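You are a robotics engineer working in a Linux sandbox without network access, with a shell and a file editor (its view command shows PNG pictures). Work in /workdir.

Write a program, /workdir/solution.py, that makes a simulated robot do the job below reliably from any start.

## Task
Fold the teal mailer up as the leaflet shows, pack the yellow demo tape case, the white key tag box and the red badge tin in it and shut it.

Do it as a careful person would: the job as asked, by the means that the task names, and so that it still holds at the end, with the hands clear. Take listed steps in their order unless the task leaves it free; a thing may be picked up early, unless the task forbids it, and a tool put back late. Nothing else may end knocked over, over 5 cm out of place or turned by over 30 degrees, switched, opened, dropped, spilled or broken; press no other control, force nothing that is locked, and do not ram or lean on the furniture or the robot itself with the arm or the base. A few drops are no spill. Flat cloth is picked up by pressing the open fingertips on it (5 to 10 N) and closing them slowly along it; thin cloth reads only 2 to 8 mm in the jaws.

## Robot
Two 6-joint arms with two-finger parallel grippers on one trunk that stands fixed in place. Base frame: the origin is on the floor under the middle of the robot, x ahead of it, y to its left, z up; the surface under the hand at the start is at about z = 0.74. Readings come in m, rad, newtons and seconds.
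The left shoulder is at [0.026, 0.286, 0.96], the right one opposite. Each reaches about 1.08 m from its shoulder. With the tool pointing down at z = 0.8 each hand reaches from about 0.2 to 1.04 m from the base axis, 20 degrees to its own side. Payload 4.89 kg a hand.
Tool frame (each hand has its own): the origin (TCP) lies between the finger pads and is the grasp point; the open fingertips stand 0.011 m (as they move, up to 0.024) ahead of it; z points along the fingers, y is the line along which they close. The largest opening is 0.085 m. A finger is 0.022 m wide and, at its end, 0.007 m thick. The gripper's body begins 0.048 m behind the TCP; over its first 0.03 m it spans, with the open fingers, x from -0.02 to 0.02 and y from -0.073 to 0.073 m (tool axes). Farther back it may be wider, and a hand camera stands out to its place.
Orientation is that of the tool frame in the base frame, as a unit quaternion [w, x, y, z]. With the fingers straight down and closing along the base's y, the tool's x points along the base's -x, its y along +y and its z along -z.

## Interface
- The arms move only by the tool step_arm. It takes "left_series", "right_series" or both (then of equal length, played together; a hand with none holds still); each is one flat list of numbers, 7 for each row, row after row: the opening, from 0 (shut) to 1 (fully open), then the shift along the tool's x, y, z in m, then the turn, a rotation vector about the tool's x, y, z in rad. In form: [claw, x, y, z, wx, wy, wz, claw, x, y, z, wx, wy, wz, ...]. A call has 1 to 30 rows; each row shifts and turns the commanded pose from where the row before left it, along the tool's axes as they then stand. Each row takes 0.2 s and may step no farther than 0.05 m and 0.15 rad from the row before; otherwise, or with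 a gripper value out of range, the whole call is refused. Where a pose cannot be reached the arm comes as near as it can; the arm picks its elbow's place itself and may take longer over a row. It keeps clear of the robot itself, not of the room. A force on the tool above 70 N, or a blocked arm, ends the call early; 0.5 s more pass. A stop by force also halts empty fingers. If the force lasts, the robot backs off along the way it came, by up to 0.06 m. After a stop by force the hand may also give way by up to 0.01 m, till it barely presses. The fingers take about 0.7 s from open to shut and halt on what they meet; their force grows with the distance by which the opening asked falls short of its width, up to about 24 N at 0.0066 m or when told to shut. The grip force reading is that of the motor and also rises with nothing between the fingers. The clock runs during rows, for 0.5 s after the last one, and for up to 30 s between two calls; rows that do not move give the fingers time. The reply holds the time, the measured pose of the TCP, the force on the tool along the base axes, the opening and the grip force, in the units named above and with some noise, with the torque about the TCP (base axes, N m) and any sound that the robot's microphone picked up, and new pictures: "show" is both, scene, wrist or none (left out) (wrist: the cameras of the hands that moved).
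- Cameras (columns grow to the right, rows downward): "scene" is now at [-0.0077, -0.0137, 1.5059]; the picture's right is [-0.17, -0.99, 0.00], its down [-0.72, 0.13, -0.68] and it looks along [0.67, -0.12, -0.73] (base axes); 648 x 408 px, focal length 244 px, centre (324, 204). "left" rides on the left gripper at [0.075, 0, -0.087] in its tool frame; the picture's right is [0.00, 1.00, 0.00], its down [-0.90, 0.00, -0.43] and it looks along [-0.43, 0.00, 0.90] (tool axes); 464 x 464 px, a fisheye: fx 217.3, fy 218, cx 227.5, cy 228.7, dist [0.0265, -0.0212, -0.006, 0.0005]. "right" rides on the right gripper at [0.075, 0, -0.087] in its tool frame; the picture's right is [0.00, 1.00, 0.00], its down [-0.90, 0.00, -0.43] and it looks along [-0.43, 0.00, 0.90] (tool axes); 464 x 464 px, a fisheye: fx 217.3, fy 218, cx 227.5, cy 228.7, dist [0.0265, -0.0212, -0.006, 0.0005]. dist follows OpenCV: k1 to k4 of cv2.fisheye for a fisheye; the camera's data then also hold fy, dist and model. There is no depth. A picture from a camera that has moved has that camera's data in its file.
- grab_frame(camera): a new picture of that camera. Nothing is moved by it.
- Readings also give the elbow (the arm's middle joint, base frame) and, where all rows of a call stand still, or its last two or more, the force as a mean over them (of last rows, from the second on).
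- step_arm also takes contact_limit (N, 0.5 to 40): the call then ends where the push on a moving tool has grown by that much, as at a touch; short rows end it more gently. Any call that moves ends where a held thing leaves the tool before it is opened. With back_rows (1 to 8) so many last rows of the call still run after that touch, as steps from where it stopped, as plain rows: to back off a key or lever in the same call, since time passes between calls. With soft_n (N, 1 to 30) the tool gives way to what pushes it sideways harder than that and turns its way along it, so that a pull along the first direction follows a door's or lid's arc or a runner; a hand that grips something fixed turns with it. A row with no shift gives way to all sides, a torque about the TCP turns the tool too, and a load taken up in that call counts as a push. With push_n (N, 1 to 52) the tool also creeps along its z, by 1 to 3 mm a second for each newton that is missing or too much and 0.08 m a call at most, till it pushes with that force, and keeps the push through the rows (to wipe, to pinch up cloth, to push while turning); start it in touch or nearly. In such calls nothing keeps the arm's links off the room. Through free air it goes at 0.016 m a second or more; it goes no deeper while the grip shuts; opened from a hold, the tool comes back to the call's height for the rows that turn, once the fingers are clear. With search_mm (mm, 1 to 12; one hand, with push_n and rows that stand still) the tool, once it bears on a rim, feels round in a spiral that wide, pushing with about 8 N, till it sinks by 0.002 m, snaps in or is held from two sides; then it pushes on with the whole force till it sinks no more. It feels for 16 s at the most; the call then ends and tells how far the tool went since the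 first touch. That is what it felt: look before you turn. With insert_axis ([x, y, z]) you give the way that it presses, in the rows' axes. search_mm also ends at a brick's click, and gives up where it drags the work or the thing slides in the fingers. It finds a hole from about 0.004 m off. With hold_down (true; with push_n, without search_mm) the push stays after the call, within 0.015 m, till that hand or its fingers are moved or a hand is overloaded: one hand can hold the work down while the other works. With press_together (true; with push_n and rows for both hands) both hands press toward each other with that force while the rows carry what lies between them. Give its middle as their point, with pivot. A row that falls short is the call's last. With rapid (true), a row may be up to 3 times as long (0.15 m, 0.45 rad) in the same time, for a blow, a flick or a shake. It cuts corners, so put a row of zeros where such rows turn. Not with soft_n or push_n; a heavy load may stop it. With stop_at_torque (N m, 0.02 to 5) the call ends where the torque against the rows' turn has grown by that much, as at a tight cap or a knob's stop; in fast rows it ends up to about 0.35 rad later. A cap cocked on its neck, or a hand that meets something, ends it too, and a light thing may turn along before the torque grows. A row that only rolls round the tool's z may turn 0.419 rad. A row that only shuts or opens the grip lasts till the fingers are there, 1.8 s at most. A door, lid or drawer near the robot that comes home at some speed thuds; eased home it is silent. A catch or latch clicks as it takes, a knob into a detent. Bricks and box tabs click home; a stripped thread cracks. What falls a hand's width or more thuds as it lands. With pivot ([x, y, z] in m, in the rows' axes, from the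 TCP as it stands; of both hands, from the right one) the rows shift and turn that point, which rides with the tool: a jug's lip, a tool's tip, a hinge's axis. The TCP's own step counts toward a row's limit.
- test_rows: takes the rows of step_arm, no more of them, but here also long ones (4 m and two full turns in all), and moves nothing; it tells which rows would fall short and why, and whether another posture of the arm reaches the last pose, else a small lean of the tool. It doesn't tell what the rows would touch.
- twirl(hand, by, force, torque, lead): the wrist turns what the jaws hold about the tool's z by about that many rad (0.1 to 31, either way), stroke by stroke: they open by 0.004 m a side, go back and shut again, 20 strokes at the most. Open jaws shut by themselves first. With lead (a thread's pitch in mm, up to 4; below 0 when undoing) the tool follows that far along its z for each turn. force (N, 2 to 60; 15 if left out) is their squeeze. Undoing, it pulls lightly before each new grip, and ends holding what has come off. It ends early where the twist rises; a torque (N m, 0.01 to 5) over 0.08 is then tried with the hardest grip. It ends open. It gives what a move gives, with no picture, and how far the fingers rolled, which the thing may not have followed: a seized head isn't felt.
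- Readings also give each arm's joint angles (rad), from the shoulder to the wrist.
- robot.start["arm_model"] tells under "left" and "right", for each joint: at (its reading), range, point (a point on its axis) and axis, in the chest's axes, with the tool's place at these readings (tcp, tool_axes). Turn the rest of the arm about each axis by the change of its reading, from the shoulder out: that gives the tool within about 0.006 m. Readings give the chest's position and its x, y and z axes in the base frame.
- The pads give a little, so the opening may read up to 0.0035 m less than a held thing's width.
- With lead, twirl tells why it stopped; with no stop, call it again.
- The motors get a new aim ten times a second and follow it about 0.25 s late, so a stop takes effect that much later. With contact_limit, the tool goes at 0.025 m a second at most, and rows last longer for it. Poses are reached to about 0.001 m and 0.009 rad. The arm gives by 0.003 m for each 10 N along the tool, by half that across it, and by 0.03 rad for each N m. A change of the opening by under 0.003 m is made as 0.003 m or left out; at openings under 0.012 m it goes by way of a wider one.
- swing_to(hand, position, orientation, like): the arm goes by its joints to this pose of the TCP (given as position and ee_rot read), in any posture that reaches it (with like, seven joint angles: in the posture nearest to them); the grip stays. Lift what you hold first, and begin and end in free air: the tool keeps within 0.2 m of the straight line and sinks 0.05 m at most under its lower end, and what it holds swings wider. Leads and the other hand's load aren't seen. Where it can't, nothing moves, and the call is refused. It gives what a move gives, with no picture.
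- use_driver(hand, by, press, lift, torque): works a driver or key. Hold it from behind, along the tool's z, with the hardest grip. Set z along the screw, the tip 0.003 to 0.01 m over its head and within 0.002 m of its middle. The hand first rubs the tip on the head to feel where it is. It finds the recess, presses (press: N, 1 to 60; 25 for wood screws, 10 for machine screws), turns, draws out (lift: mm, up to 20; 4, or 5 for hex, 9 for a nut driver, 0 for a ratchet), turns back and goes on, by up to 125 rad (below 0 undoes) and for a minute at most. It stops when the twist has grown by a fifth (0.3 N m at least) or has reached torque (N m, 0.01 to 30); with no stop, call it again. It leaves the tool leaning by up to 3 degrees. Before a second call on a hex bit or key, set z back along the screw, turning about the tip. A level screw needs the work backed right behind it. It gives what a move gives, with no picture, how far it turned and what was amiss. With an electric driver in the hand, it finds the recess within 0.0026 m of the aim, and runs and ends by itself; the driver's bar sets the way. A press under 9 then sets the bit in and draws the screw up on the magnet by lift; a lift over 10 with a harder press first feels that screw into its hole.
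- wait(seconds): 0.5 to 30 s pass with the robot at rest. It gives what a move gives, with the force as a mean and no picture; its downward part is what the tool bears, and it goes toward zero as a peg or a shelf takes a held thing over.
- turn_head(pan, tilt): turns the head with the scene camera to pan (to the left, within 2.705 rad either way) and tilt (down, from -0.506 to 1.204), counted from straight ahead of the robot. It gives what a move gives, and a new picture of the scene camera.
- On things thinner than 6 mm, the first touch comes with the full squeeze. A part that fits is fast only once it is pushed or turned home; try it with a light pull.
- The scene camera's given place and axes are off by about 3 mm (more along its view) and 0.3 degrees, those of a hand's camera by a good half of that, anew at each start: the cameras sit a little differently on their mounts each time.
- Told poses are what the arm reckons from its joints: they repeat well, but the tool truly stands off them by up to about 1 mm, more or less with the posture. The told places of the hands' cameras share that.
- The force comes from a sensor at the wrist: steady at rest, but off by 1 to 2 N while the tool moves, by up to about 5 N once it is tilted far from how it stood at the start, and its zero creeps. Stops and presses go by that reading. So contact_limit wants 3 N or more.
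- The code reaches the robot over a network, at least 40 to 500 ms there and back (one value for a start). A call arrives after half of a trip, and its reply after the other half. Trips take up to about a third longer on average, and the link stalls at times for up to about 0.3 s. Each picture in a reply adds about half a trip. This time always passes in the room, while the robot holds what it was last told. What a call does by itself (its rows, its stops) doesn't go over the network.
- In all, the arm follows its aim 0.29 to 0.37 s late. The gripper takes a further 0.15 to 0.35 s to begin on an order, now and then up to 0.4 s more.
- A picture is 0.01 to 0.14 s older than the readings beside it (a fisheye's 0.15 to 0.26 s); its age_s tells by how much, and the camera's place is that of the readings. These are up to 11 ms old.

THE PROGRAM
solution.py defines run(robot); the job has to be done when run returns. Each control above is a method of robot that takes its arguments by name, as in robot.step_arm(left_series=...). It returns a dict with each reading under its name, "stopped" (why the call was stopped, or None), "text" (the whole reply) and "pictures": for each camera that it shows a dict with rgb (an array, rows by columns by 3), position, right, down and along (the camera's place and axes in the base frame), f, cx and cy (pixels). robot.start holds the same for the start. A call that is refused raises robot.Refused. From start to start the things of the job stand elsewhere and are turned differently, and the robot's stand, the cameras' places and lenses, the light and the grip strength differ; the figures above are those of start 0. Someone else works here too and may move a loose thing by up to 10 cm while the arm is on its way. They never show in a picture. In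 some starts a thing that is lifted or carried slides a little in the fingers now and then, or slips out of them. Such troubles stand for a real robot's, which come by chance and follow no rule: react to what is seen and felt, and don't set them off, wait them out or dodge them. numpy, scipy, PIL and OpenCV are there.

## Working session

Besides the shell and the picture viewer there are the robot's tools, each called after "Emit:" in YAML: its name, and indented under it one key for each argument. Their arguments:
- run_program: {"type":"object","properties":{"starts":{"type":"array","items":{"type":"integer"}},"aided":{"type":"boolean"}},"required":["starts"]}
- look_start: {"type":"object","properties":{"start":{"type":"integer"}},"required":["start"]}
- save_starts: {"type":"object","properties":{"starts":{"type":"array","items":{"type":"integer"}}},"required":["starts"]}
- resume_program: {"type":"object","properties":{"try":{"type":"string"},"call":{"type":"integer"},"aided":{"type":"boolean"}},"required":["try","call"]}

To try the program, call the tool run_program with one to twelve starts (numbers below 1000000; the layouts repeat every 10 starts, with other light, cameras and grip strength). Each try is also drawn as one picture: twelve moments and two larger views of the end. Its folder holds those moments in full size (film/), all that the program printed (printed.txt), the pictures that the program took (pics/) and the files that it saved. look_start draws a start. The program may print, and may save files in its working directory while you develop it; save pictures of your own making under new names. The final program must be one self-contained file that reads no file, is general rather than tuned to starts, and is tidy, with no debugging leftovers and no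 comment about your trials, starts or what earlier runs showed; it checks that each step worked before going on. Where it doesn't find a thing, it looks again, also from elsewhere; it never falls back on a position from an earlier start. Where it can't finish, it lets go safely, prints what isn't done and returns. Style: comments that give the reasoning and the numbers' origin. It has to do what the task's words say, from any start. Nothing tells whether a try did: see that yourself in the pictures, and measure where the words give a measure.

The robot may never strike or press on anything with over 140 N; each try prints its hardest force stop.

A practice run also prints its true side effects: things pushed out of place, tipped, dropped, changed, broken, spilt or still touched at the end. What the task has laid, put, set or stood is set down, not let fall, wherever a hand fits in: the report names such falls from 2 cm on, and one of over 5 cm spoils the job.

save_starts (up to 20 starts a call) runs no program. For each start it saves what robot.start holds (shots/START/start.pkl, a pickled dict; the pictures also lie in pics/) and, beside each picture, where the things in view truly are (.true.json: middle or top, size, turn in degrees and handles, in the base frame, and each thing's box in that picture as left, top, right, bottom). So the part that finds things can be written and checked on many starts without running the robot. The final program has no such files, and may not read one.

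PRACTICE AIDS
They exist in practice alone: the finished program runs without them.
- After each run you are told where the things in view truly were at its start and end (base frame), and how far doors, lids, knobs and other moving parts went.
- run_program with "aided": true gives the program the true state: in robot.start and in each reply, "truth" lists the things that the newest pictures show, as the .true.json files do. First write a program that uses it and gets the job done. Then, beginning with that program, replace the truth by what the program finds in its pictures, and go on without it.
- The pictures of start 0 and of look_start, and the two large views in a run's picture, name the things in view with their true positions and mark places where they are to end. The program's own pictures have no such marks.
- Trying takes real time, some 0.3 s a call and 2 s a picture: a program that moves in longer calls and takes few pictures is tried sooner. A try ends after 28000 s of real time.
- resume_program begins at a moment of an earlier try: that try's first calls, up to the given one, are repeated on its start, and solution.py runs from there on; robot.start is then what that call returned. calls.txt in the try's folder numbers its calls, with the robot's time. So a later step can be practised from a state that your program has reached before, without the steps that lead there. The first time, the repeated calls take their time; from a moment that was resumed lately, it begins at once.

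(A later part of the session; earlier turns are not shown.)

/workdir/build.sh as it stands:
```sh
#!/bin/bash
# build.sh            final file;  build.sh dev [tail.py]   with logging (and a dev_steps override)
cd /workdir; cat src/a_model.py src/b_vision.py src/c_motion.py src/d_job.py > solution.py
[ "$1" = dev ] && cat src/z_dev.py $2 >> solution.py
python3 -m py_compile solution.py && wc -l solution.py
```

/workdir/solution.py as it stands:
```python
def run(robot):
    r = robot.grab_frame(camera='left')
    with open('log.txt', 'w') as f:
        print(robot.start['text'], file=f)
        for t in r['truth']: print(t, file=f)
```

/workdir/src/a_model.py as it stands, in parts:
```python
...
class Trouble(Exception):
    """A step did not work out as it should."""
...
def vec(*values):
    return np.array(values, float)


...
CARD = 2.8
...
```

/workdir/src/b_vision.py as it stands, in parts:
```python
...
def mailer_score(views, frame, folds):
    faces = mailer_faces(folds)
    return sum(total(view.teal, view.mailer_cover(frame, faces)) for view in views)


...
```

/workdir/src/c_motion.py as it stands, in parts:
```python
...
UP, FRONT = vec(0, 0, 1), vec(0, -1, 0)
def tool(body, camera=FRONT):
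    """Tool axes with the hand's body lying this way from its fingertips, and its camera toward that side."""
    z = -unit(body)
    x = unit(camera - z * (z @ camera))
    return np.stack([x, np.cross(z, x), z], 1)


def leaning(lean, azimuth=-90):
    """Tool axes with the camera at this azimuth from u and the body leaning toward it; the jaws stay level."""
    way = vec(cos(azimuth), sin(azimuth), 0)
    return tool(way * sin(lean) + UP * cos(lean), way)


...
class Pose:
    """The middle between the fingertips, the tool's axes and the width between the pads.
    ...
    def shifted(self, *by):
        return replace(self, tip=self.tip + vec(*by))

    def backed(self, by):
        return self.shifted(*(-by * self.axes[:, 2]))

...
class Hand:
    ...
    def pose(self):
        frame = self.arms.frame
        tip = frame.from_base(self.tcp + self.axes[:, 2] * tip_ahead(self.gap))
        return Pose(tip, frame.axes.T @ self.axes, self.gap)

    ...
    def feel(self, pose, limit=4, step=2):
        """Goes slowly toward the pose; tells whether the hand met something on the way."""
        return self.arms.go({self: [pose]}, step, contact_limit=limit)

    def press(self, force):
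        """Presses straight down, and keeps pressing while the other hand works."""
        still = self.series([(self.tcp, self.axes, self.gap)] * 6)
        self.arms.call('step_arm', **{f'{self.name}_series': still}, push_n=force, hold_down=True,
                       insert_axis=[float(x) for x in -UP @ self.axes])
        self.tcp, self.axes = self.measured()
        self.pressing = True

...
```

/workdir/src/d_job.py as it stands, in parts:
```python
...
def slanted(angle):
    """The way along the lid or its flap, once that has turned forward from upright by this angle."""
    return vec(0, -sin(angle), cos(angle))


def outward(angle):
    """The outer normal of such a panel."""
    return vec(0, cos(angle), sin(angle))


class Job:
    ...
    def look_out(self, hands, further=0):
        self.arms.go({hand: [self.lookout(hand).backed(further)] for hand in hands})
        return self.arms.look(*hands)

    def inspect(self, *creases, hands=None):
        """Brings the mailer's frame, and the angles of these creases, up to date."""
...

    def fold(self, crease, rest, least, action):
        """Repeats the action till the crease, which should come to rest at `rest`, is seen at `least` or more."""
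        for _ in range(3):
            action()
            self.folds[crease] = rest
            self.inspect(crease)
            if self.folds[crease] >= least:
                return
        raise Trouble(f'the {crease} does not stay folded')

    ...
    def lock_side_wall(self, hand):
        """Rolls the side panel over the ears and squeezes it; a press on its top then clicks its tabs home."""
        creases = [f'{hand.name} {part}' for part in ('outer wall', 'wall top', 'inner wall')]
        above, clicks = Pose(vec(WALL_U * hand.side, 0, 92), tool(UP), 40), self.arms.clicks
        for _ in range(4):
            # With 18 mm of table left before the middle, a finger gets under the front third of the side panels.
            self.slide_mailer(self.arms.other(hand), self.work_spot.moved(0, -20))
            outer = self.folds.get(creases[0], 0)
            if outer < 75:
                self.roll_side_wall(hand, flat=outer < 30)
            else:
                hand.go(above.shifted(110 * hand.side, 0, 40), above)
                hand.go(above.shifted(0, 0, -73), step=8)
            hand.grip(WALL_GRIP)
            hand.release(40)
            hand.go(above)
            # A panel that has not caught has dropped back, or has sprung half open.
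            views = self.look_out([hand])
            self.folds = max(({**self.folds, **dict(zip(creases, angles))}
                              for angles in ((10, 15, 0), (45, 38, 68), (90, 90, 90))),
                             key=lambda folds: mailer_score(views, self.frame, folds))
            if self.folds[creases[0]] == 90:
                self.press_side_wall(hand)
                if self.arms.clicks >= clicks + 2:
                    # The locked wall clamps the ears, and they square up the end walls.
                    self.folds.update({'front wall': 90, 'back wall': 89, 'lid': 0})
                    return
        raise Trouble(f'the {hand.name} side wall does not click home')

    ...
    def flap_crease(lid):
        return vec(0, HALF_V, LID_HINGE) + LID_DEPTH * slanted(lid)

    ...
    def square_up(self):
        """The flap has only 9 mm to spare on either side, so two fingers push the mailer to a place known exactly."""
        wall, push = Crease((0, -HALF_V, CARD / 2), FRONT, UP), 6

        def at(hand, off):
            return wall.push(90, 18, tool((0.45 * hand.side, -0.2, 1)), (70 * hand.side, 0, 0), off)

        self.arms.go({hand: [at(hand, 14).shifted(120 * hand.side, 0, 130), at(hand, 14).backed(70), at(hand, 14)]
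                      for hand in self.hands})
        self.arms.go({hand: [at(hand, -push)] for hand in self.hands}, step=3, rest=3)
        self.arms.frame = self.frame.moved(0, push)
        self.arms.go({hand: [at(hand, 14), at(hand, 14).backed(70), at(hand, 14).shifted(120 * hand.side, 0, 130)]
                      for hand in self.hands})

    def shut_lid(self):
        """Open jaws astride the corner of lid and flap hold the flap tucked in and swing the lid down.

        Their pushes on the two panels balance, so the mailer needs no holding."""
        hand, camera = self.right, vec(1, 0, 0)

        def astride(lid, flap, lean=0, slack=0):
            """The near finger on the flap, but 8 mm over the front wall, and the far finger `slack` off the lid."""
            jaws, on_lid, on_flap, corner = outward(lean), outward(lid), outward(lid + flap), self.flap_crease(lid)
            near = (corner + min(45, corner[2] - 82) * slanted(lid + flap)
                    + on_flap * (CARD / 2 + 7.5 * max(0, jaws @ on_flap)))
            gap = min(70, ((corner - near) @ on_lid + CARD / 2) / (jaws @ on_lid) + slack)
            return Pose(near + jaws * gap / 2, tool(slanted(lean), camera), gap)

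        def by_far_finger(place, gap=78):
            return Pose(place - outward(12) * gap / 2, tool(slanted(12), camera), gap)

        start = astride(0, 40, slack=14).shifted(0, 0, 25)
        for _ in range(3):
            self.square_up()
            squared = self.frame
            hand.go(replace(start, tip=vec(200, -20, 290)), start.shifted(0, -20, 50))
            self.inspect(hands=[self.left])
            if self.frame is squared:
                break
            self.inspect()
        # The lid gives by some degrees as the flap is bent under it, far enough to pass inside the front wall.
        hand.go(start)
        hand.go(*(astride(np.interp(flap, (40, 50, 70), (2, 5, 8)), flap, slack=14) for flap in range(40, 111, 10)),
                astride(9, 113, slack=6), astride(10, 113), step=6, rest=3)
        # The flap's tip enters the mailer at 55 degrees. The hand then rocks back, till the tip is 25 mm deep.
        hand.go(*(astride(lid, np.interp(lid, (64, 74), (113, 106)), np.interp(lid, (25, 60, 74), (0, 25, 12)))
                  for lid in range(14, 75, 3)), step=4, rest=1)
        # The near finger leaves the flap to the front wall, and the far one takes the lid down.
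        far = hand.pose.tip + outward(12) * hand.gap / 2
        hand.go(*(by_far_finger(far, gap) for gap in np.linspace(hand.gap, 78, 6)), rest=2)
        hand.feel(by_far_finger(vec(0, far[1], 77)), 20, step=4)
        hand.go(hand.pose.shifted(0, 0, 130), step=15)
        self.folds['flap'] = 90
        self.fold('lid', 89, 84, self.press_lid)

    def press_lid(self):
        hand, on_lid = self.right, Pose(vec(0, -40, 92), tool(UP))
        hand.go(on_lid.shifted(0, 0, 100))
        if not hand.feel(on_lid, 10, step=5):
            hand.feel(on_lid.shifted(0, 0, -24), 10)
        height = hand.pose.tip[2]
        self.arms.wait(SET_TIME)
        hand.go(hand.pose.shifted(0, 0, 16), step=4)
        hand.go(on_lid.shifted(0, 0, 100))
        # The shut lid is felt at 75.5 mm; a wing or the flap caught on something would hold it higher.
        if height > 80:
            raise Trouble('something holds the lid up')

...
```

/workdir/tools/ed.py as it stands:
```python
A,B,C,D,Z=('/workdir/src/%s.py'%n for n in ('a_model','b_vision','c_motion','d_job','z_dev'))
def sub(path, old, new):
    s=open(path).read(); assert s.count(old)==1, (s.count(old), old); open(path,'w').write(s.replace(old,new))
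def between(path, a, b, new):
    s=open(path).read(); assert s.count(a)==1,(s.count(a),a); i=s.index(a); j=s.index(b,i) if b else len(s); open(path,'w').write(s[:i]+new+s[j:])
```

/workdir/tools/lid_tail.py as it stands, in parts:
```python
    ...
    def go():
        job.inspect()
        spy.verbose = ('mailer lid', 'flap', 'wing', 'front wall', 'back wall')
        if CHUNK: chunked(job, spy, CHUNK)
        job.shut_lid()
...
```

```bash
cd /workdir && cat > /tmp/e.py <<'E'
exec(open('/workdir/tools/ed.py').read())
between(D,'    def shut_lid(self):','    def press_lid(self):','''    def shut_lid(self):
        """A flap that comes down outside the front wall lets the lid spring half open; it then rests at 65 degrees."""
        lid, flap = 0, 40
        for _ in range(3):
            self.tuck_flap(lid, flap)
            self.folds.update(lid=84, flap=90)
            self.inspect('lid')
            if self.folds['lid'] > 72:
                self.fold('lid', 89, 84, self.press_lid)
                return
            self.folds['flap'] = flap = 65
            self.inspect()
            lid = self.folds['lid']
        raise Trouble('the flap does not go into the mailer')

    def tuck_flap(self, lid_rest, flap_rest):
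        """Open jaws astride the corner of lid and flap hold the flap tucked in and swing the lid down."""
        hand, camera, tucked = self.right, vec(1, 0, 0), 114

        def astride(lid, flap, slack=0):
            """The near finger on the flap, but 8 mm over the front wall, and the far finger `slack` off the lid."""
            lean = np.interp(lid, (25, 60, 74), (0, 25, 12))
            jaws, on_lid, on_flap, corner = outward(lean), outward(lid), outward(lid + flap), self.flap_crease(lid)
            near = (corner + min(45, corner[2] - 82) * slanted(lid + flap)
                    + on_flap * (CARD / 2 + 7.5 * max(0, jaws @ on_flap)))
            gap = min(70, ((corner - near) @ on_lid + CARD / 2) / (jaws @ on_lid) + slack)
            return Pose(near + jaws * gap / 2, tool(slanted(lean), camera), gap)

        def by_far_finger(place, gap=78):
            return Pose(place - outward(12) * gap / 2, tool(slanted(12), camera), gap)

        start = astride(lid_rest, flap_rest, 14).backed(25)
        for _ in range(3):
            self.square_up()
            squared = self.frame
            hand.go(replace(start, tip=vec(200, -20, 290)), start.shifted(0, -20, 50))
            self.inspect(hands=[self.left])
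            if self.frame is squared:
                break
            self.inspect()
        # Left free, the mailer would slide away from the jaws. It is held down by the outer edge of its left wall.
        on_wall = Pose(vec(-99, -35, 84), leaning(25, 180))
        self.left.go(on_wall.shifted(-40, 0, 40), on_wall)
        if self.left.feel(on_wall.shifted(0, 0, -20)):
            self.left.press(15)
        # The lid gives by 8 degrees as the flap is bent under it. Beyond 40 the flap would catch on the front wall.
        lid = min(lid_rest + 8, 40)
        hand.go(start)
        hand.go(*(astride(np.interp(flap - flap_rest, (0, 30), (lid_rest + 2, lid)), flap, 14)
                  for flap in np.linspace(flap_rest, 110, 8)),
                astride(lid + 1, tucked, 6), astride(lid + 2, tucked), step=6, rest=3)
        # The flap's tip enters the mailer at 55 degrees. The hand then rocks back, till the tip is 25 mm deep.
        hand.go(*(astride(angle, np.interp(angle, (64, 74), (tucked, 106))) for angle in np.arange(74, lid + 4, -3)[::-1]),
                step=4, rest=1)
        # The near finger leaves the flap to the front wall, and the far one takes the lid down.
        far = hand.pose.tip + outward(12) * hand.gap / 2
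        hand.go(*(by_far_finger(far, gap) for gap in np.linspace(hand.gap, 78, 6)), rest=2)
        hand.feel(by_far_finger(vec(0, far[1], 77)), 20, step=4)
        hand.go(hand.pose.shifted(0, 0, 130), step=15)

''')
sub(D,'''        hand.go(*(astride(angle, np.interp(angle, (64, 74), (tucked, 106))) for angle in np.arange(74, lid + 4, -3)[::-1]),
                step=4, rest=1)''','''        swing = np.arange(74, lid + 4, -3)[::-1]
        hand.go(*(astride(angle, np.interp(angle, (64, 74), (tucked, 106))) for angle in swing), step=4, rest=1)''')
sub(D,"tool((0.45 * hand.side, -0.2, 1)), (70","tool((0.85 * hand.side, -0.25, 1)), (70")
sub(D,'"""The flap has only 9 mm to spare on either side, so','"""The flap has only 7 mm to spare between the front wall and the case, so')
sub(D,'''so two fingers push the mailer to a place known exactly."""''','''so its place has to be known exactly.

        Two fingers push it there, leaning outward so as to pass under a flap that hangs in front."""''')
sub(D,'so its place has to be known exactly.','so the mailer\'s place has to be exact.')
E
python3 /tmp/e.py; (echo "AT = (700, -200); CHUNK = 0"; cat tools/lid_tail.py) > /tmp/t.py; ./build.sh dev /tmp/t.py; awk 'length>120{print FILENAME": "FNR}' src/[a-d]*.py; grep -n -A4 "def square_up" src/d_job.py
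```

```text
1746 solution.py
714:    def square_up(self):
715-        """The flap has only 7 mm to spare between the front wall and the case, so the mailer's place has to be exact.
716-
717-        Two fingers push it there, leaning outward so as to pass under a flap that hangs in front."""
718-        wall, push = Crease((0, -HALF_V, CARD / 2), FRONT, UP), 6
```

Emit:
resume_program:
  try: "064_start55"
  call: 360
  aided: true

```text
start 55: the program ran to its end; ended at 888 s after 36 calls; force stops 0; side effects: none; picture: runs/068_start55/film.png
truly, at the start (base frame, m): teal mailer middle [0.738, -0.207, 0.741], turned -96.0 degrees; yellow demo tape case middle [0.89, 0.125, 0.783], turned -90.0 degrees; teal mailer inside top [0.742, -0.208, 0.743], turned -96.0 degrees; white key tag box middle [0.689, 0.133, 0.757], turned 85.0 degrees; red badge tin middle [0.81, 0.125, 0.758], turned -90.0 degrees; teal mailer right wall top middle [0.72, -0.374, 0.741], turned to 0.0 degrees (shut 90.0, open 0.0); teal mailer right inner wall middle [0.716, -0.412, 0.741], turned to 0.0 degrees (shut 90.0, open 0.0); teal mailer right outer wall middle [0.724, -0.336, 0.741], turned to -0.0 degrees (shut 90.0, open 0.0); teal mailer right front ear middle [0.633, -0.313, 0.741], turned to -0.0 degrees (shut 90.0, open 0.0); order board middle [0.8, 0.125, 0.744], turned -90.0 degrees; teal mailer right back ear middle [0.818, -0.333, 0.741], turned to 0.0 degrees (shut 90.0, open 0.0); teal mailer front wall middle [0.644, -0.198, 0.741], turned to 0.0 degrees (shut 90.0, open 0.0); teal mailer back wall middle [0.832, -0.217, 0.741], turned to -0.0 degrees (shut 90.0, open 0.0); green patch plug middle [0.912, 0.268, 0.754], turned -90.0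 degrees; red patch plug middle [0.912, 0.308, 0.754], turned -90.0 degrees; yellow patch plug middle [0.912, 0.228, 0.754], turned -90.0 degrees
truly, at the end (base frame, m): teal mailer left wall top middle [0.71, -0.111, 0.812], turned to 92.0 degrees (shut 90.0, open 0.0); teal mailer right wall top middle [0.708, -0.291, 0.812], turned to 92.4 degrees (shut 90.0, open 0.0); teal mailer left outer wall middle [0.71, -0.108, 0.777], turned to 89.6 degrees (shut 90.0, open 0.0); teal mailer left lid wing middle [0.71, -0.12, 0.787], turned to 90.7 degrees (shut 90.0, open 0.0); teal mailer right outer wall middle [0.708, -0.295, 0.777], turned to 89.6 degrees (shut 90.0, open 0.0); teal mailer right lid wing middle [0.708, -0.283, 0.787], turned to 90.1 degrees (shut 90.0, open 0.0); order board middle [0.8, 0.125, 0.744], turned -90.0 degrees; teal mailer lid middle [0.71, -0.201, 0.813], turned to 88.7 degrees (shut 90.0, open 0.0); teal mailer back wall middle [0.768, -0.202, 0.777], turned to 90.5 degrees (shut 90.0, open 0.0); teal mailer tuck flap middle [0.653, -0.201, 0.782], turned to 90.9 degrees (shut 90.0, open 0.0); teal mailer front wall middle [0.65, -0.201, 0.777], turned to 89.5 degrees (shut 90.0, open 0.0); yellow patch plug middle [0.912, 0.228, 0.754], turned -90.0 degrees; green patch plug middle [0.912, 0.268, 0.754], turned -90.0 degrees; blue t-shirt middle [1.027, -0.623, 0.774], its own corners (two of the hem, then the upper outer ends) [[1.027, -0.692, 0.742], [1.027, -0.636, 0.741], [1.121, -0.596, 0.741], [0.945, -0.683, 0.745]], the middle of its top edge [1.032, -0.532, 0.741], 21% lying open; red patch plug middle [0.912, 0.308, 0.754], turned -90.0 degrees; yellow patch lead middle [1.045, 0.228, 0.752]
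truly, parts that move: teal mailer right wall top turns from 90 (shut) to 0 (open) degrees: 0 at the start, 0 to 92.8 on the way, 92.4 at the end; teal mailer right inner wall turns from 90 (shut) to 0 (open) degrees: 0 at the start, 0 to 87 on the way, 87 at the end; teal mailer right outer wall turns from 90 (shut) to 0 (open) degrees: -0 at the start, -0 to 89.6 on the way, 89.6 at the end; teal mailer right front ear turns from 90 (shut) to 0 (open) degrees: -0 at the start, -0 to 89.5 on the way, 89.5 at the end; teal mailer right back ear turns from 90 (shut) to 0 (open) degrees: 0 at the start, 0 to 0 on the way, 0 at the end; teal mailer front wall turns from 90 (shut) to 0 (open) degrees: 0 at the start, 0 to 90.1 on the way, 89.5 at the end; teal mailer back wall turns from 90 (shut) to 0 (open) degrees: -0 at the start, -0 to 91.1 on the way, 90.5 at the end; teal mailer right lid wing turns from 90 (shut) to 0 (open) degrees: 90.2 at the start, 90.1 to 90.2 on the way, 90.1 at the end
The mailer is folded, packed and shut.
```

```bash
cd /workdir; grep "^  T\|^#\|^  V\|EXC" runs/068*/log.txt | sed 's/  */ /g' | uniq | cut -c1-150 | head -70
```

```text
#1 t798 l [-214.7 59.9 159.8] F [-0.5 0.4 0.3] | r [215. 60.6 159.4] F [-0.4 -0.4 -0.6] 
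 V #4 mailer True match 0.94 seen err [2. 2. 0. 0.1] used [2. 2. 0. 0.1] Bwall 89/None, lid 2/-0.1 0.2s
#5 t803 l [-69.3 -85.2 17.4] F [-1.8 0.8 1.1] | r [ 68.4 -83.9 17. ] F [ 0.4 -0.8 -0.5] 
#6 t806 l [-68.9 -64.9 17.2] F [-1.3 0.3 1. ] | r [ 68.8 -64.4 17.7] F [ 0.2 -1.2 -0.4] 
#7 t808 l [-189. -85.8 147.4] F [-0.4 0.4 0.3] | r [188.8 -84.8 147.6] F [ 0.1 -1. -0.9] 
#8 t814 r [ 1.2 35.2 301.5] F [ 0.2 0.6 -0.6] gap 38.8 
 T b 89.4 lid -0.1 flap 41.2 tip v 18.9 w 236.8 box [-2.1 1. ] gap 38.8 
#9 t816 l [-215.2 59.8 160.5] F [-0.7 0.3 0.1] 
 T b 89.4 lid -0.1 flap 41.2 tip v 18.9 w 236.8 box [-2.1 1. ] gap 38.8 
 T b 89.4 lid -0.1 flap 41.2 tip v 18.9 w 236.8 box [-2.1 1. ] 
 V #11 mailer True match 0.95 seen err [4.1 2. 0. 0.8] used [ 2.1 -1. 0. 0.1] Bwall 89/89.4, lid 2/-0.1 0.1s
 T b 89.4 lid -0.1 flap 41.2 tip v 18.9 w 236.8 box [-2.1 1. ] gap 38.8 
#12 t822 l [-99. -35.4 84.4] F [-1. 0.2 0.2] 
 T b 89.4 lid -0.1 flap 41.2 tip v 18.9 w 236.8 box [-2.1 1. ] gap 38.8 
#13 t824 l [-99.1 -35. 70.7] F [-1.3 0.6 0.6] stopped in row 10 (left hand): TOUCH
 T b 89.4 lid -0.1 flap 41.2 tip v 18.9 w 236.8 box [-2.1 1. ] gap 38.8 
#14 t827 l [-98.1 -35.2 70.5] F [-0.7 -2.6 15.5] 
 T b 89.5 lid -0.1 flap 41.2 tip v 18.5 w 236.7 box [-2.1 1. ] gap 38.8 
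#15 t829 r [ -0.1 55.6 250.5] F [-0.2 0.7 -0.5] gap 38.8 
 T b 90.8 lid 7.9 flap 112.1 tip v -15.2 w 152.8 box [-2.1 1. ] gap 44.5 
#16 t835 r [ 0.2 24.1 162.4] F [0.2 0.4 2.4] gap 44.5 
 T b 91.1 lid 51.9 flap 113.0 tip v -49.7 w 78.6 box [-2.1 1. ] gap 54.4 
#17 t843 r [ 0. -20.5 103.3] F [-0.7 1.1 1.2] gap 54.4 
 T b 91.1 lid 69.7 flap 104.5 tip v -56.0 w 45.6 box [-2.1 1. ] gap 52.0 ['back wall']
#18 t846 r [ 0. -27.6 88.2] F [-0.5 1.9 2. ] gap 52.0 
 T b 91.1 lid 70.6 flap 104.0 tip v -56.1 w 43.9 box [-2.1 1. ] gap 79.6 ['back wall']
#19 t849 r [ -0. -41.4 84.7] F [-1.5 2.6 1.9] gap 79.6 
 T b 91.1 lid 84.5 flap 94.9 tip v -56.2 w 16.5 box [-2.1 1. ] gap 79.2 ['back wall']
#20 t851 r [ 0.2 -42.2 69.6] F [-0.3 -1. 2. ] gap 79.2 
 T b 90.9 lid 84.4 flap 94.9 tip v -56.2 w 17.1 box [-2.1 1. ] gap 78.9 
#21 t854 r [ 0.3 -42.3 198.7] F [-0. 0.1 -0.8] gap 78.9 
 T b 90.9 lid 84.4 flap 94.9 tip v -56.2 w 17.1 box [-2.1 1. ] gap 78.9 
#22 t855 l [-98.8 -35.3 84.1] F [-0.2 0.2 0.1] 
 T b 90.9 lid 84.4 flap 94.9 tip v -56.2 w 17.1 box [-2.1 1. ] gap 0.0 ['back wall', 'lid', 'tuck flap']
#23 t860 l [-215.2 60.4 159.7] F [-0.7 -0.3 0.6] | r [214.2 59.8 159.4] F [ 0.1 -0.5 -0.5] 
 T b 90.9 lid 84.4 flap 94.9 tip v -56.2 w 17.1 box [-2.1 1. ] gap 0.0 ['back wall', 'lid', 'tuck flap']
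 T b 90.9 lid 84.4 flap 94.9 tip v -56.2 w 17.1 box [-2.1 1. ] ['back wall', 'tuck flap']
 T b 90.9 lid 84.4 flap 94.9 tip v -56.2 w 17.1 box [-2.1 1. ] 
 V #26 mailer True match 0.95 seen err [ 2.1 -1. 0. 0.8] used [ 2.1 -1. 0. 0.8] Bwall 89/90.9, lid 104/84.4 0.2s
 T b 90.9 lid 84.4 flap 94.9 tip v -56.2 w 17.1 box [-2.1 1. ] gap 0.0 
#27 t864 r [ -0.7 -39.5 191.1] F [ 0.8 0.7 -0.9] 
 T b 90.9 lid 84.4 flap 94.9 tip v -56.2 w 17.1 box [-2.1 1. ] gap 0.0 
#28 t869 r [ -1.1 -39.4 91.7] F [ 0.4 0. -0.4] 
 T b 90.5 lid 88.8 flap 90.8 tip v -56.2 w 9.1 box [-2.1 1. ] gap 0.0 
#29 t873 r [ -1. -39. 74.8] F [-0. 1. 2.2] stopped in row 12 (right hand): TOUCH
 T b 90.5 lid 88.8 flap 90.8 tip v -56.2 w 9.1 box [-2.1 1. ] gap 0.0 
 T b 90.5 lid 88.7 flap 90.9 tip v -56.2 w 9.3 box [-2.1 1. ] gap 0.0 
#31 t882 r [ -1.1 -39.3 89.9] F [-0. 0.2 -1.4] 
 T b 90.5 lid 88.7 flap 90.9 tip v -56.2 w 9.3 box [-2.1 1. ] gap 0.0 
#32 t883 r [ 0. -40.7 190.9] F [ 0.1 0. -1.1] 
 T b 90.5 lid 88.7 flap 90.9 tip v -56.2 w 9.3 box [-2.1 1. ] gap 0.0 
#33 t885 l [-215.1 60.4 160. ] F [-0.5 0.4 0.5] | r [215.2 59.3 159.8] F [ 0.2 -1.1 -0.2] 
 T b 90.5 lid 88.7 flap 90.9 tip v -56.2 w 9.3 box [-2.1 1. ] gap 0.0 
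 T b 90.5 lid 88.7 flap 90.9 tip v -56.2 w 9.3 box [-2.1 1. ] 
 V #36 mailer True match 0.95 seen err [1.6 0. 0. 0.8] used [1.6 0. 0. 0.8] Bwall 89/90.5, lid 108/88.7 0.2s
```

```bash
cd /workdir && sed -i 's/self.right, vec(1, 0, 0), 114/self.right, vec(1, 0, 0), 114 if flap_rest > 50 else 104/' solution.py && grep -c "else 104" solution.py
```

```text
1
```

Emit:
resume_program:
  try: "064_start55"
  call: 360
  aided: true

```text
start 55: the program ran to its end; ended at 941 s after 61 calls; force stops 0; side effects: none; picture: runs/069_start55/film.png
truly, at the start (base frame, m): teal mailer middle [0.738, -0.207, 0.741], turned -96.0 degrees; yellow demo tape case middle [0.89, 0.125, 0.783], turned -90.0 degrees; teal mailer inside top [0.742, -0.208, 0.743], turned -96.0 degrees; white key tag box middle [0.689, 0.133, 0.757], turned 85.0 degrees; red badge tin middle [0.81, 0.125, 0.758], turned -90.0 degrees; teal mailer right wall top middle [0.72, -0.374, 0.741], turned to 0.0 degrees (shut 90.0, open 0.0); teal mailer right inner wall middle [0.716, -0.412, 0.741], turned to 0.0 degrees (shut 90.0, open 0.0); teal mailer right outer wall middle [0.724, -0.336, 0.741], turned to -0.0 degrees (shut 90.0, open 0.0); teal mailer right front ear middle [0.633, -0.313, 0.741], turned to -0.0 degrees (shut 90.0, open 0.0); order board middle [0.8, 0.125, 0.744], turned -90.0 degrees; teal mailer right back ear middle [0.818, -0.333, 0.741], turned to 0.0 degrees (shut 90.0, open 0.0); teal mailer front wall middle [0.644, -0.198, 0.741], turned to 0.0 degrees (shut 90.0, open 0.0); teal mailer back wall middle [0.832, -0.217, 0.741], turned to -0.0 degrees (shut 90.0, open 0.0); green patch plug middle [0.912, 0.268, 0.754], turned -90.0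 degrees; red patch plug middle [0.912, 0.308, 0.754], turned -90.0 degrees; yellow patch plug middle [0.912, 0.228, 0.754], turned -90.0 degrees
truly, at the end (base frame, m): teal mailer left wall top middle [0.712, -0.111, 0.812], turned to 91.9 degrees (shut 90.0, open 0.0); teal mailer right wall top middle [0.712, -0.291, 0.812], turned to 91.7 degrees (shut 90.0, open 0.0); teal mailer left outer wall middle [0.712, -0.107, 0.777], turned to 89.6 degrees (shut 90.0, open 0.0); teal mailer right outer wall middle [0.712, -0.294, 0.777], turned to 89.6 degrees (shut 90.0, open 0.0); teal mailer left lid wing middle [0.712, -0.119, 0.787], turned to 90.7 degrees (shut 90.0, open 0.0); teal mailer right lid wing middle [0.713, -0.283, 0.787], turned to 90.0 degrees (shut 90.0, open 0.0); order board middle [0.8, 0.125, 0.744], turned -90.0 degrees; teal mailer lid middle [0.713, -0.201, 0.813], turned to 88.9 degrees (shut 90.0, open 0.0); teal mailer back wall middle [0.771, -0.201, 0.777], turned to 90.4 degrees (shut 90.0, open 0.0); teal mailer tuck flap middle [0.656, -0.201, 0.782], turned to 90.7 degrees (shut 90.0, open 0.0); teal mailer front wall middle [0.653, -0.201, 0.777], turned to 89.6 degrees (shut 90.0, open 0.0); yellow patch plug middle [0.912, 0.228, 0.754], turned -90.0 degrees; green patch plug middle [0.912, 0.268, 0.754], turned -90.0 degrees; blue t-shirt middle [1.027, -0.623, 0.774], its own corners (two of the hem, then the upper outer ends) [[1.027, -0.692, 0.742], [1.027, -0.636, 0.741], [1.121, -0.596, 0.741], [0.945, -0.683, 0.745]], the middle of its top edge [1.032, -0.532, 0.741], 21% lying open; red patch plug middle [0.912, 0.308, 0.754], turned -90.0 degrees; yellow patch lead middle [1.045, 0.228, 0.752]
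truly, parts that move: teal mailer right wall top turns from 90 (shut) to 0 (open) degrees: 0 at the start, 0 to 92.8 on the way, 91.7 at the end; teal mailer right inner wall turns from 90 (shut) to 0 (open) degrees: 0 at the start, 0 to 87.7 on the way, 87.7 at the end; teal mailer right outer wall turns from 90 (shut) to 0 (open) degrees: -0 at the start, -0 to 89.6 on the way, 89.6 at the end; teal mailer right front ear turns from 90 (shut) to 0 (open) degrees: -0 at the start, -0 to 89.6 on the way, 89.5 at the end; teal mailer right back ear turns from 90 (shut) to 0 (open) degrees: 0 at the start, 0 to 0 on the way, 0 at the end; teal mailer front wall turns from 90 (shut) to 0 (open) degrees: 0 at the start, 0 to 91.1 on the way, 89.6 at the end; teal mailer back wall turns from 90 (shut) to 0 (open) degrees: -0 at the start, -0 to 91 on the way, 90.4 at the end; teal mailer right lid wing turns from 90 (shut) to 0 (open) degrees: 90.2 at the start, 90 to 90.2 on the way, 90 at the end
The mailer is folded, packed and shut.
```

```bash
cd /workdir; grep "^  T\|^#\|^  V\|EXC" runs/069*/log.txt | sed 's/  */ /g; s/\[.back.*//' | awk '/^ T/{k=$3 $5 $7 $13 $14; if(k==p)next; p=k}1' | cut -c1-130 | sed -n '18,90p'
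```

```text
#17 t842 r [ -0.4 -27.3 107.1] F [-1.1 -1.6 3.3] gap 55.1 
 T b 90.9 lid 67.0 flap 95.1 tip v -67.4 w 53.7 box [-2.1 1. ] gap 55.1 
#18 t846 r [ -0.1 -28.4 93.3] F [-0.7 -6.1 11.4] gap 55.1 
 T b 90.9 lid 70.5 flap 65.4 tip v -95.3 w 61.9 box [-2.1 1. ] gap 79.2 
#19 t848 r [ -0.2 -42.1 84.9] F [-0.1 1.9 1.6] gap 79.2 
 T b 90.9 lid 84.2 flap 58.2 tip v -95.2 w 30.4 box [-2.1 1. ] gap 78.9 
#20 t850 r [ -0.4 -42.7 70. ] F [ 0.2 -0.7 1.8] gap 78.9 
 T b 91.0 lid 45.9 flap 58.2 tip v -88.7 w 134.1 box [-2.1 1. ] gap 78.5 
#21 t853 r [ -0.2 -42.2 198.7] F [-0.2 -0.1 -1.4] gap 78.5 
#22 t854 l [-98.1 -35.5 84. ] F [-0.8 -0.2 -0.2] 
#23 t858 l [-215.6 60. 159.6] F [-0.7 0.1 0.1] | r [214.7 59.8 159. ] F [-0.6 -0.5 -0.5] 
 V #26 mailer True match 0.84 seen err [ 0.1 -3. 0. 0.8] used [ 0.1 -3. 0. 0.8] lid 46/45.9, Bwall 89/91.0 0.2s
 T b 91.0 lid 45.9 flap 58.2 tip v -88.7 w 134.1 box [-0. 3.] gap 0.0 
#27 t862 l [-215.5 60.4 159.2] F [-0.5 -0.1 0.3] | r [214.7 60.7 159.2] F [ 0.2 -0.6 -0.8] 
 V #30 mailer True match 0.94 seen err [ 1.1 -3.5 0. -0.2] used [ 1.1 -3.5 0. -0.2] lid 46/45.9, Bwall 89/91.0 0.2s
 T b 91.0 lid 45.9 flap 58.2 tip v -88.7 w 134.1 box [-1.1 3.5] gap 0.0 
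#31 t867 l [-69.8 -85.3 18.1] F [-1.5 0.4 0.7] | r [ 67.7 -85.7 17.7] F [-0.1 -1.3 0.1] 
 T b 91.0 lid 45.5 flap 58.2 tip v -88.3 w 135.1 box [-1.1 5.5] gap 0.0 
#32 t870 l [-69. -65.3 17.9] F [-1.5 0.2 0.6] | r [ 68.6 -65. 17.2] F [ 0.2 -1.6 -0.5] 
#33 t872 l [-189.5 -85.4 147.7] F [-1.6 -0.1 0.1] | r [188.5 -84.7 147.2] F [-0.3 -1.1 -1. ] 
#34 t877 r [ -0.5 -62.8 218.2] F [-0.1 0.1 -1. ] gap 62.6 
#35 t879 l [-215.8 60.4 160.7] F [-0.3 0.6 0.6] 
 V #37 mailer True match 0.95 seen err [ 4.1 -3.5 0. -0.9] used [ 1.1 0.5 0. -0.2] lid 46/45.5, Bwall 89/91.0 0.1s
#38 t884 l [-99.8 -34.6 84.3] F [-0.8 -0.1 0.2] 
#39 t887 l [-99.6 -34.5 70.2] F [-0.8 1. 0.8] stopped in row 10 (left hand): TOUCH
 T b 90.9 lid 45.5 flap 58.2 tip v -88.1 w 135.4 box [-1.1 -0.5] gap 62.6 
#40 t890 l [-98.8 -34.6 69.9] F [-1.3 -2.3 13.5] 
#41 t891 r [ -0.7 -43.5 169. ] F [-0.6 0.2 -0.3] gap 62.6 
 T b 88.2 lid 45.7 flap 107.3 tip v -49.6 w 98.4 box [-1.1 0.5] gap 50.3 
#42 t895 r [ -0.7 -14. 123.7] F [-1.6 -2.2 0.5] gap 50.3 
 T b 90.6 lid 70.5 flap 103.9 tip v -55.9 w 45.1 box [-1.1 0.5] gap 51.3 
#43 t900 r [ -0.8 -28.2 88.3] F [-0.4 0.3 2.1] gap 51.3 
 T b 90.6 lid 71.6 flap 103.4 tip v -55.9 w 43.0 box [-1.1 0.5] gap 78.9 
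#44 t903 r [ -0.7 -42.9 84.3] F [ 0.1 0.5 -0.2] gap 78.9 
 T b 90.6 lid 84.6 flap 94.7 tip v -56.2 w 17.3 box [-1.1 0.5] gap 79.2 
#45 t904 r [ -0.7 -42.8 69.7] F [-0.3 -0.9 1.8] gap 79.2 
 T b 90.7 lid 84.6 flap 94.7 tip v -56.2 w 17.1 box [-1.1 0.5] gap 78.5 
#46 t907 r [ -0.6 -42.6 198.7] F [-0.1 0.3 -1.1] gap 78.5 
#47 t909 l [-99.6 -34.4 83.5] F [-0.3 0.4 -0.1] 
#48 t912 l [-214.7 59.4 160.1] F [-0.1 0.3 0.4] | r [215. 59.2 158.6] F [ 0.5 -0.4 -0.8] 
 V #51 mailer True match 0.96 seen err [ 1.1 -1.5 0. 0.6] used [ 1.1 -1.5 0. 0.6] lid 111/84.6, Bwall 89/90.7 0.2s
#52 t917 r [ -0.4 -40.4 191.5] F [ 0.3 0.1 -0.7] 
#53 t922 r [ -0.5 -40.2 91.3] F [-0.1 0.9 -0.3] 
 T b 90.4 lid 88.9 flap 90.7 tip v -56.2 w 9.1 box [-1.1 1.5] gap 0.0 
#54 t926 r [ -0.9 -39.9 74.8] F [-0.4 1.2 0.7] stopped in row 12 (right hand): TOUCH
#56 t934 r [ -1. -40.3 90. ] F [ 0.1 0.6 -0.9] 
#57 t936 r [ 0.6 -40.6 191.6] F [ 0.3 1.1 -1.3] 
#58 t939 l [-216.2 59.1 160.1] F [-0.6 0.1 0.1] | r [214.2 59. 161.2] F [ 0.5 -0.1 -0.5] 
 V #61 mailer True match 0.95 seen err [ 1.1 -0.5 0. 0.4] used [ 1.1 -0.5 0. 0.4] lid 89/88.9, Bwall 89/90.4 0.2s
```

```bash
cd /workdir && cat > /tmp/e.py <<'E'
exec(open('/workdir/tools/ed.py').read())
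between(D,'    def shut_lid(self):','    def tuck_flap(','''    def shut_lid(self):
        rests = 0, 40
        for _ in range(3):
            self.tuck_flap(*rests)
            # A flap that has come down outside the front wall lets the lid spring half open.
            self.tell_apart(self.hands, ('lid', 'flap'), (85, 90), (46, 60))
            self.inspect()
            if self.folds['lid'] > 68:
                self.folds['flap'] = 90
                self.fold('lid', 89, 84, self.press_lid)
                return
            rests = self.folds['lid'], 60
        raise Trouble('the flap does not go into the mailer')

''')
sub(D,'''            views = self.look_out([hand])
            self.folds = max(({**self.folds, **dict(zip(creases, angles))}
                              for angles in ((10, 15, 0), (45, 38, 68), (90, 90, 90))),
                             key=lambda folds: mailer_score(views, self.frame, folds))
''','''            self.tell_apart([hand], creases, (10, 15, 0), (45, 38, 68), (90, 90, 90))
''')
sub(D,'''    def fold(self, crease, rest, least, action):''','''    def tell_apart(self, hands, creases, *states):
        """Gives these creases the angles of the state that the mailer looks most like."""
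        views = self.look_out(hands)
        self.folds = max(({**self.folds, **dict(zip(creases, angles))} for angles in states),
                         key=lambda folds: mailer_score(views, self.frame, folds))

    def fold(self, crease, rest, least, action):''')
sub(D,"FRONT, UP), 6\n","FRONT, UP), 8\n")
E
python3 /tmp/e.py; ./build.sh dev; awk 'length>120{print FILENAME": "FNR}' src/[a-d]*.py; cp -r src bak/src_070
```

```text
1715 solution.py
```

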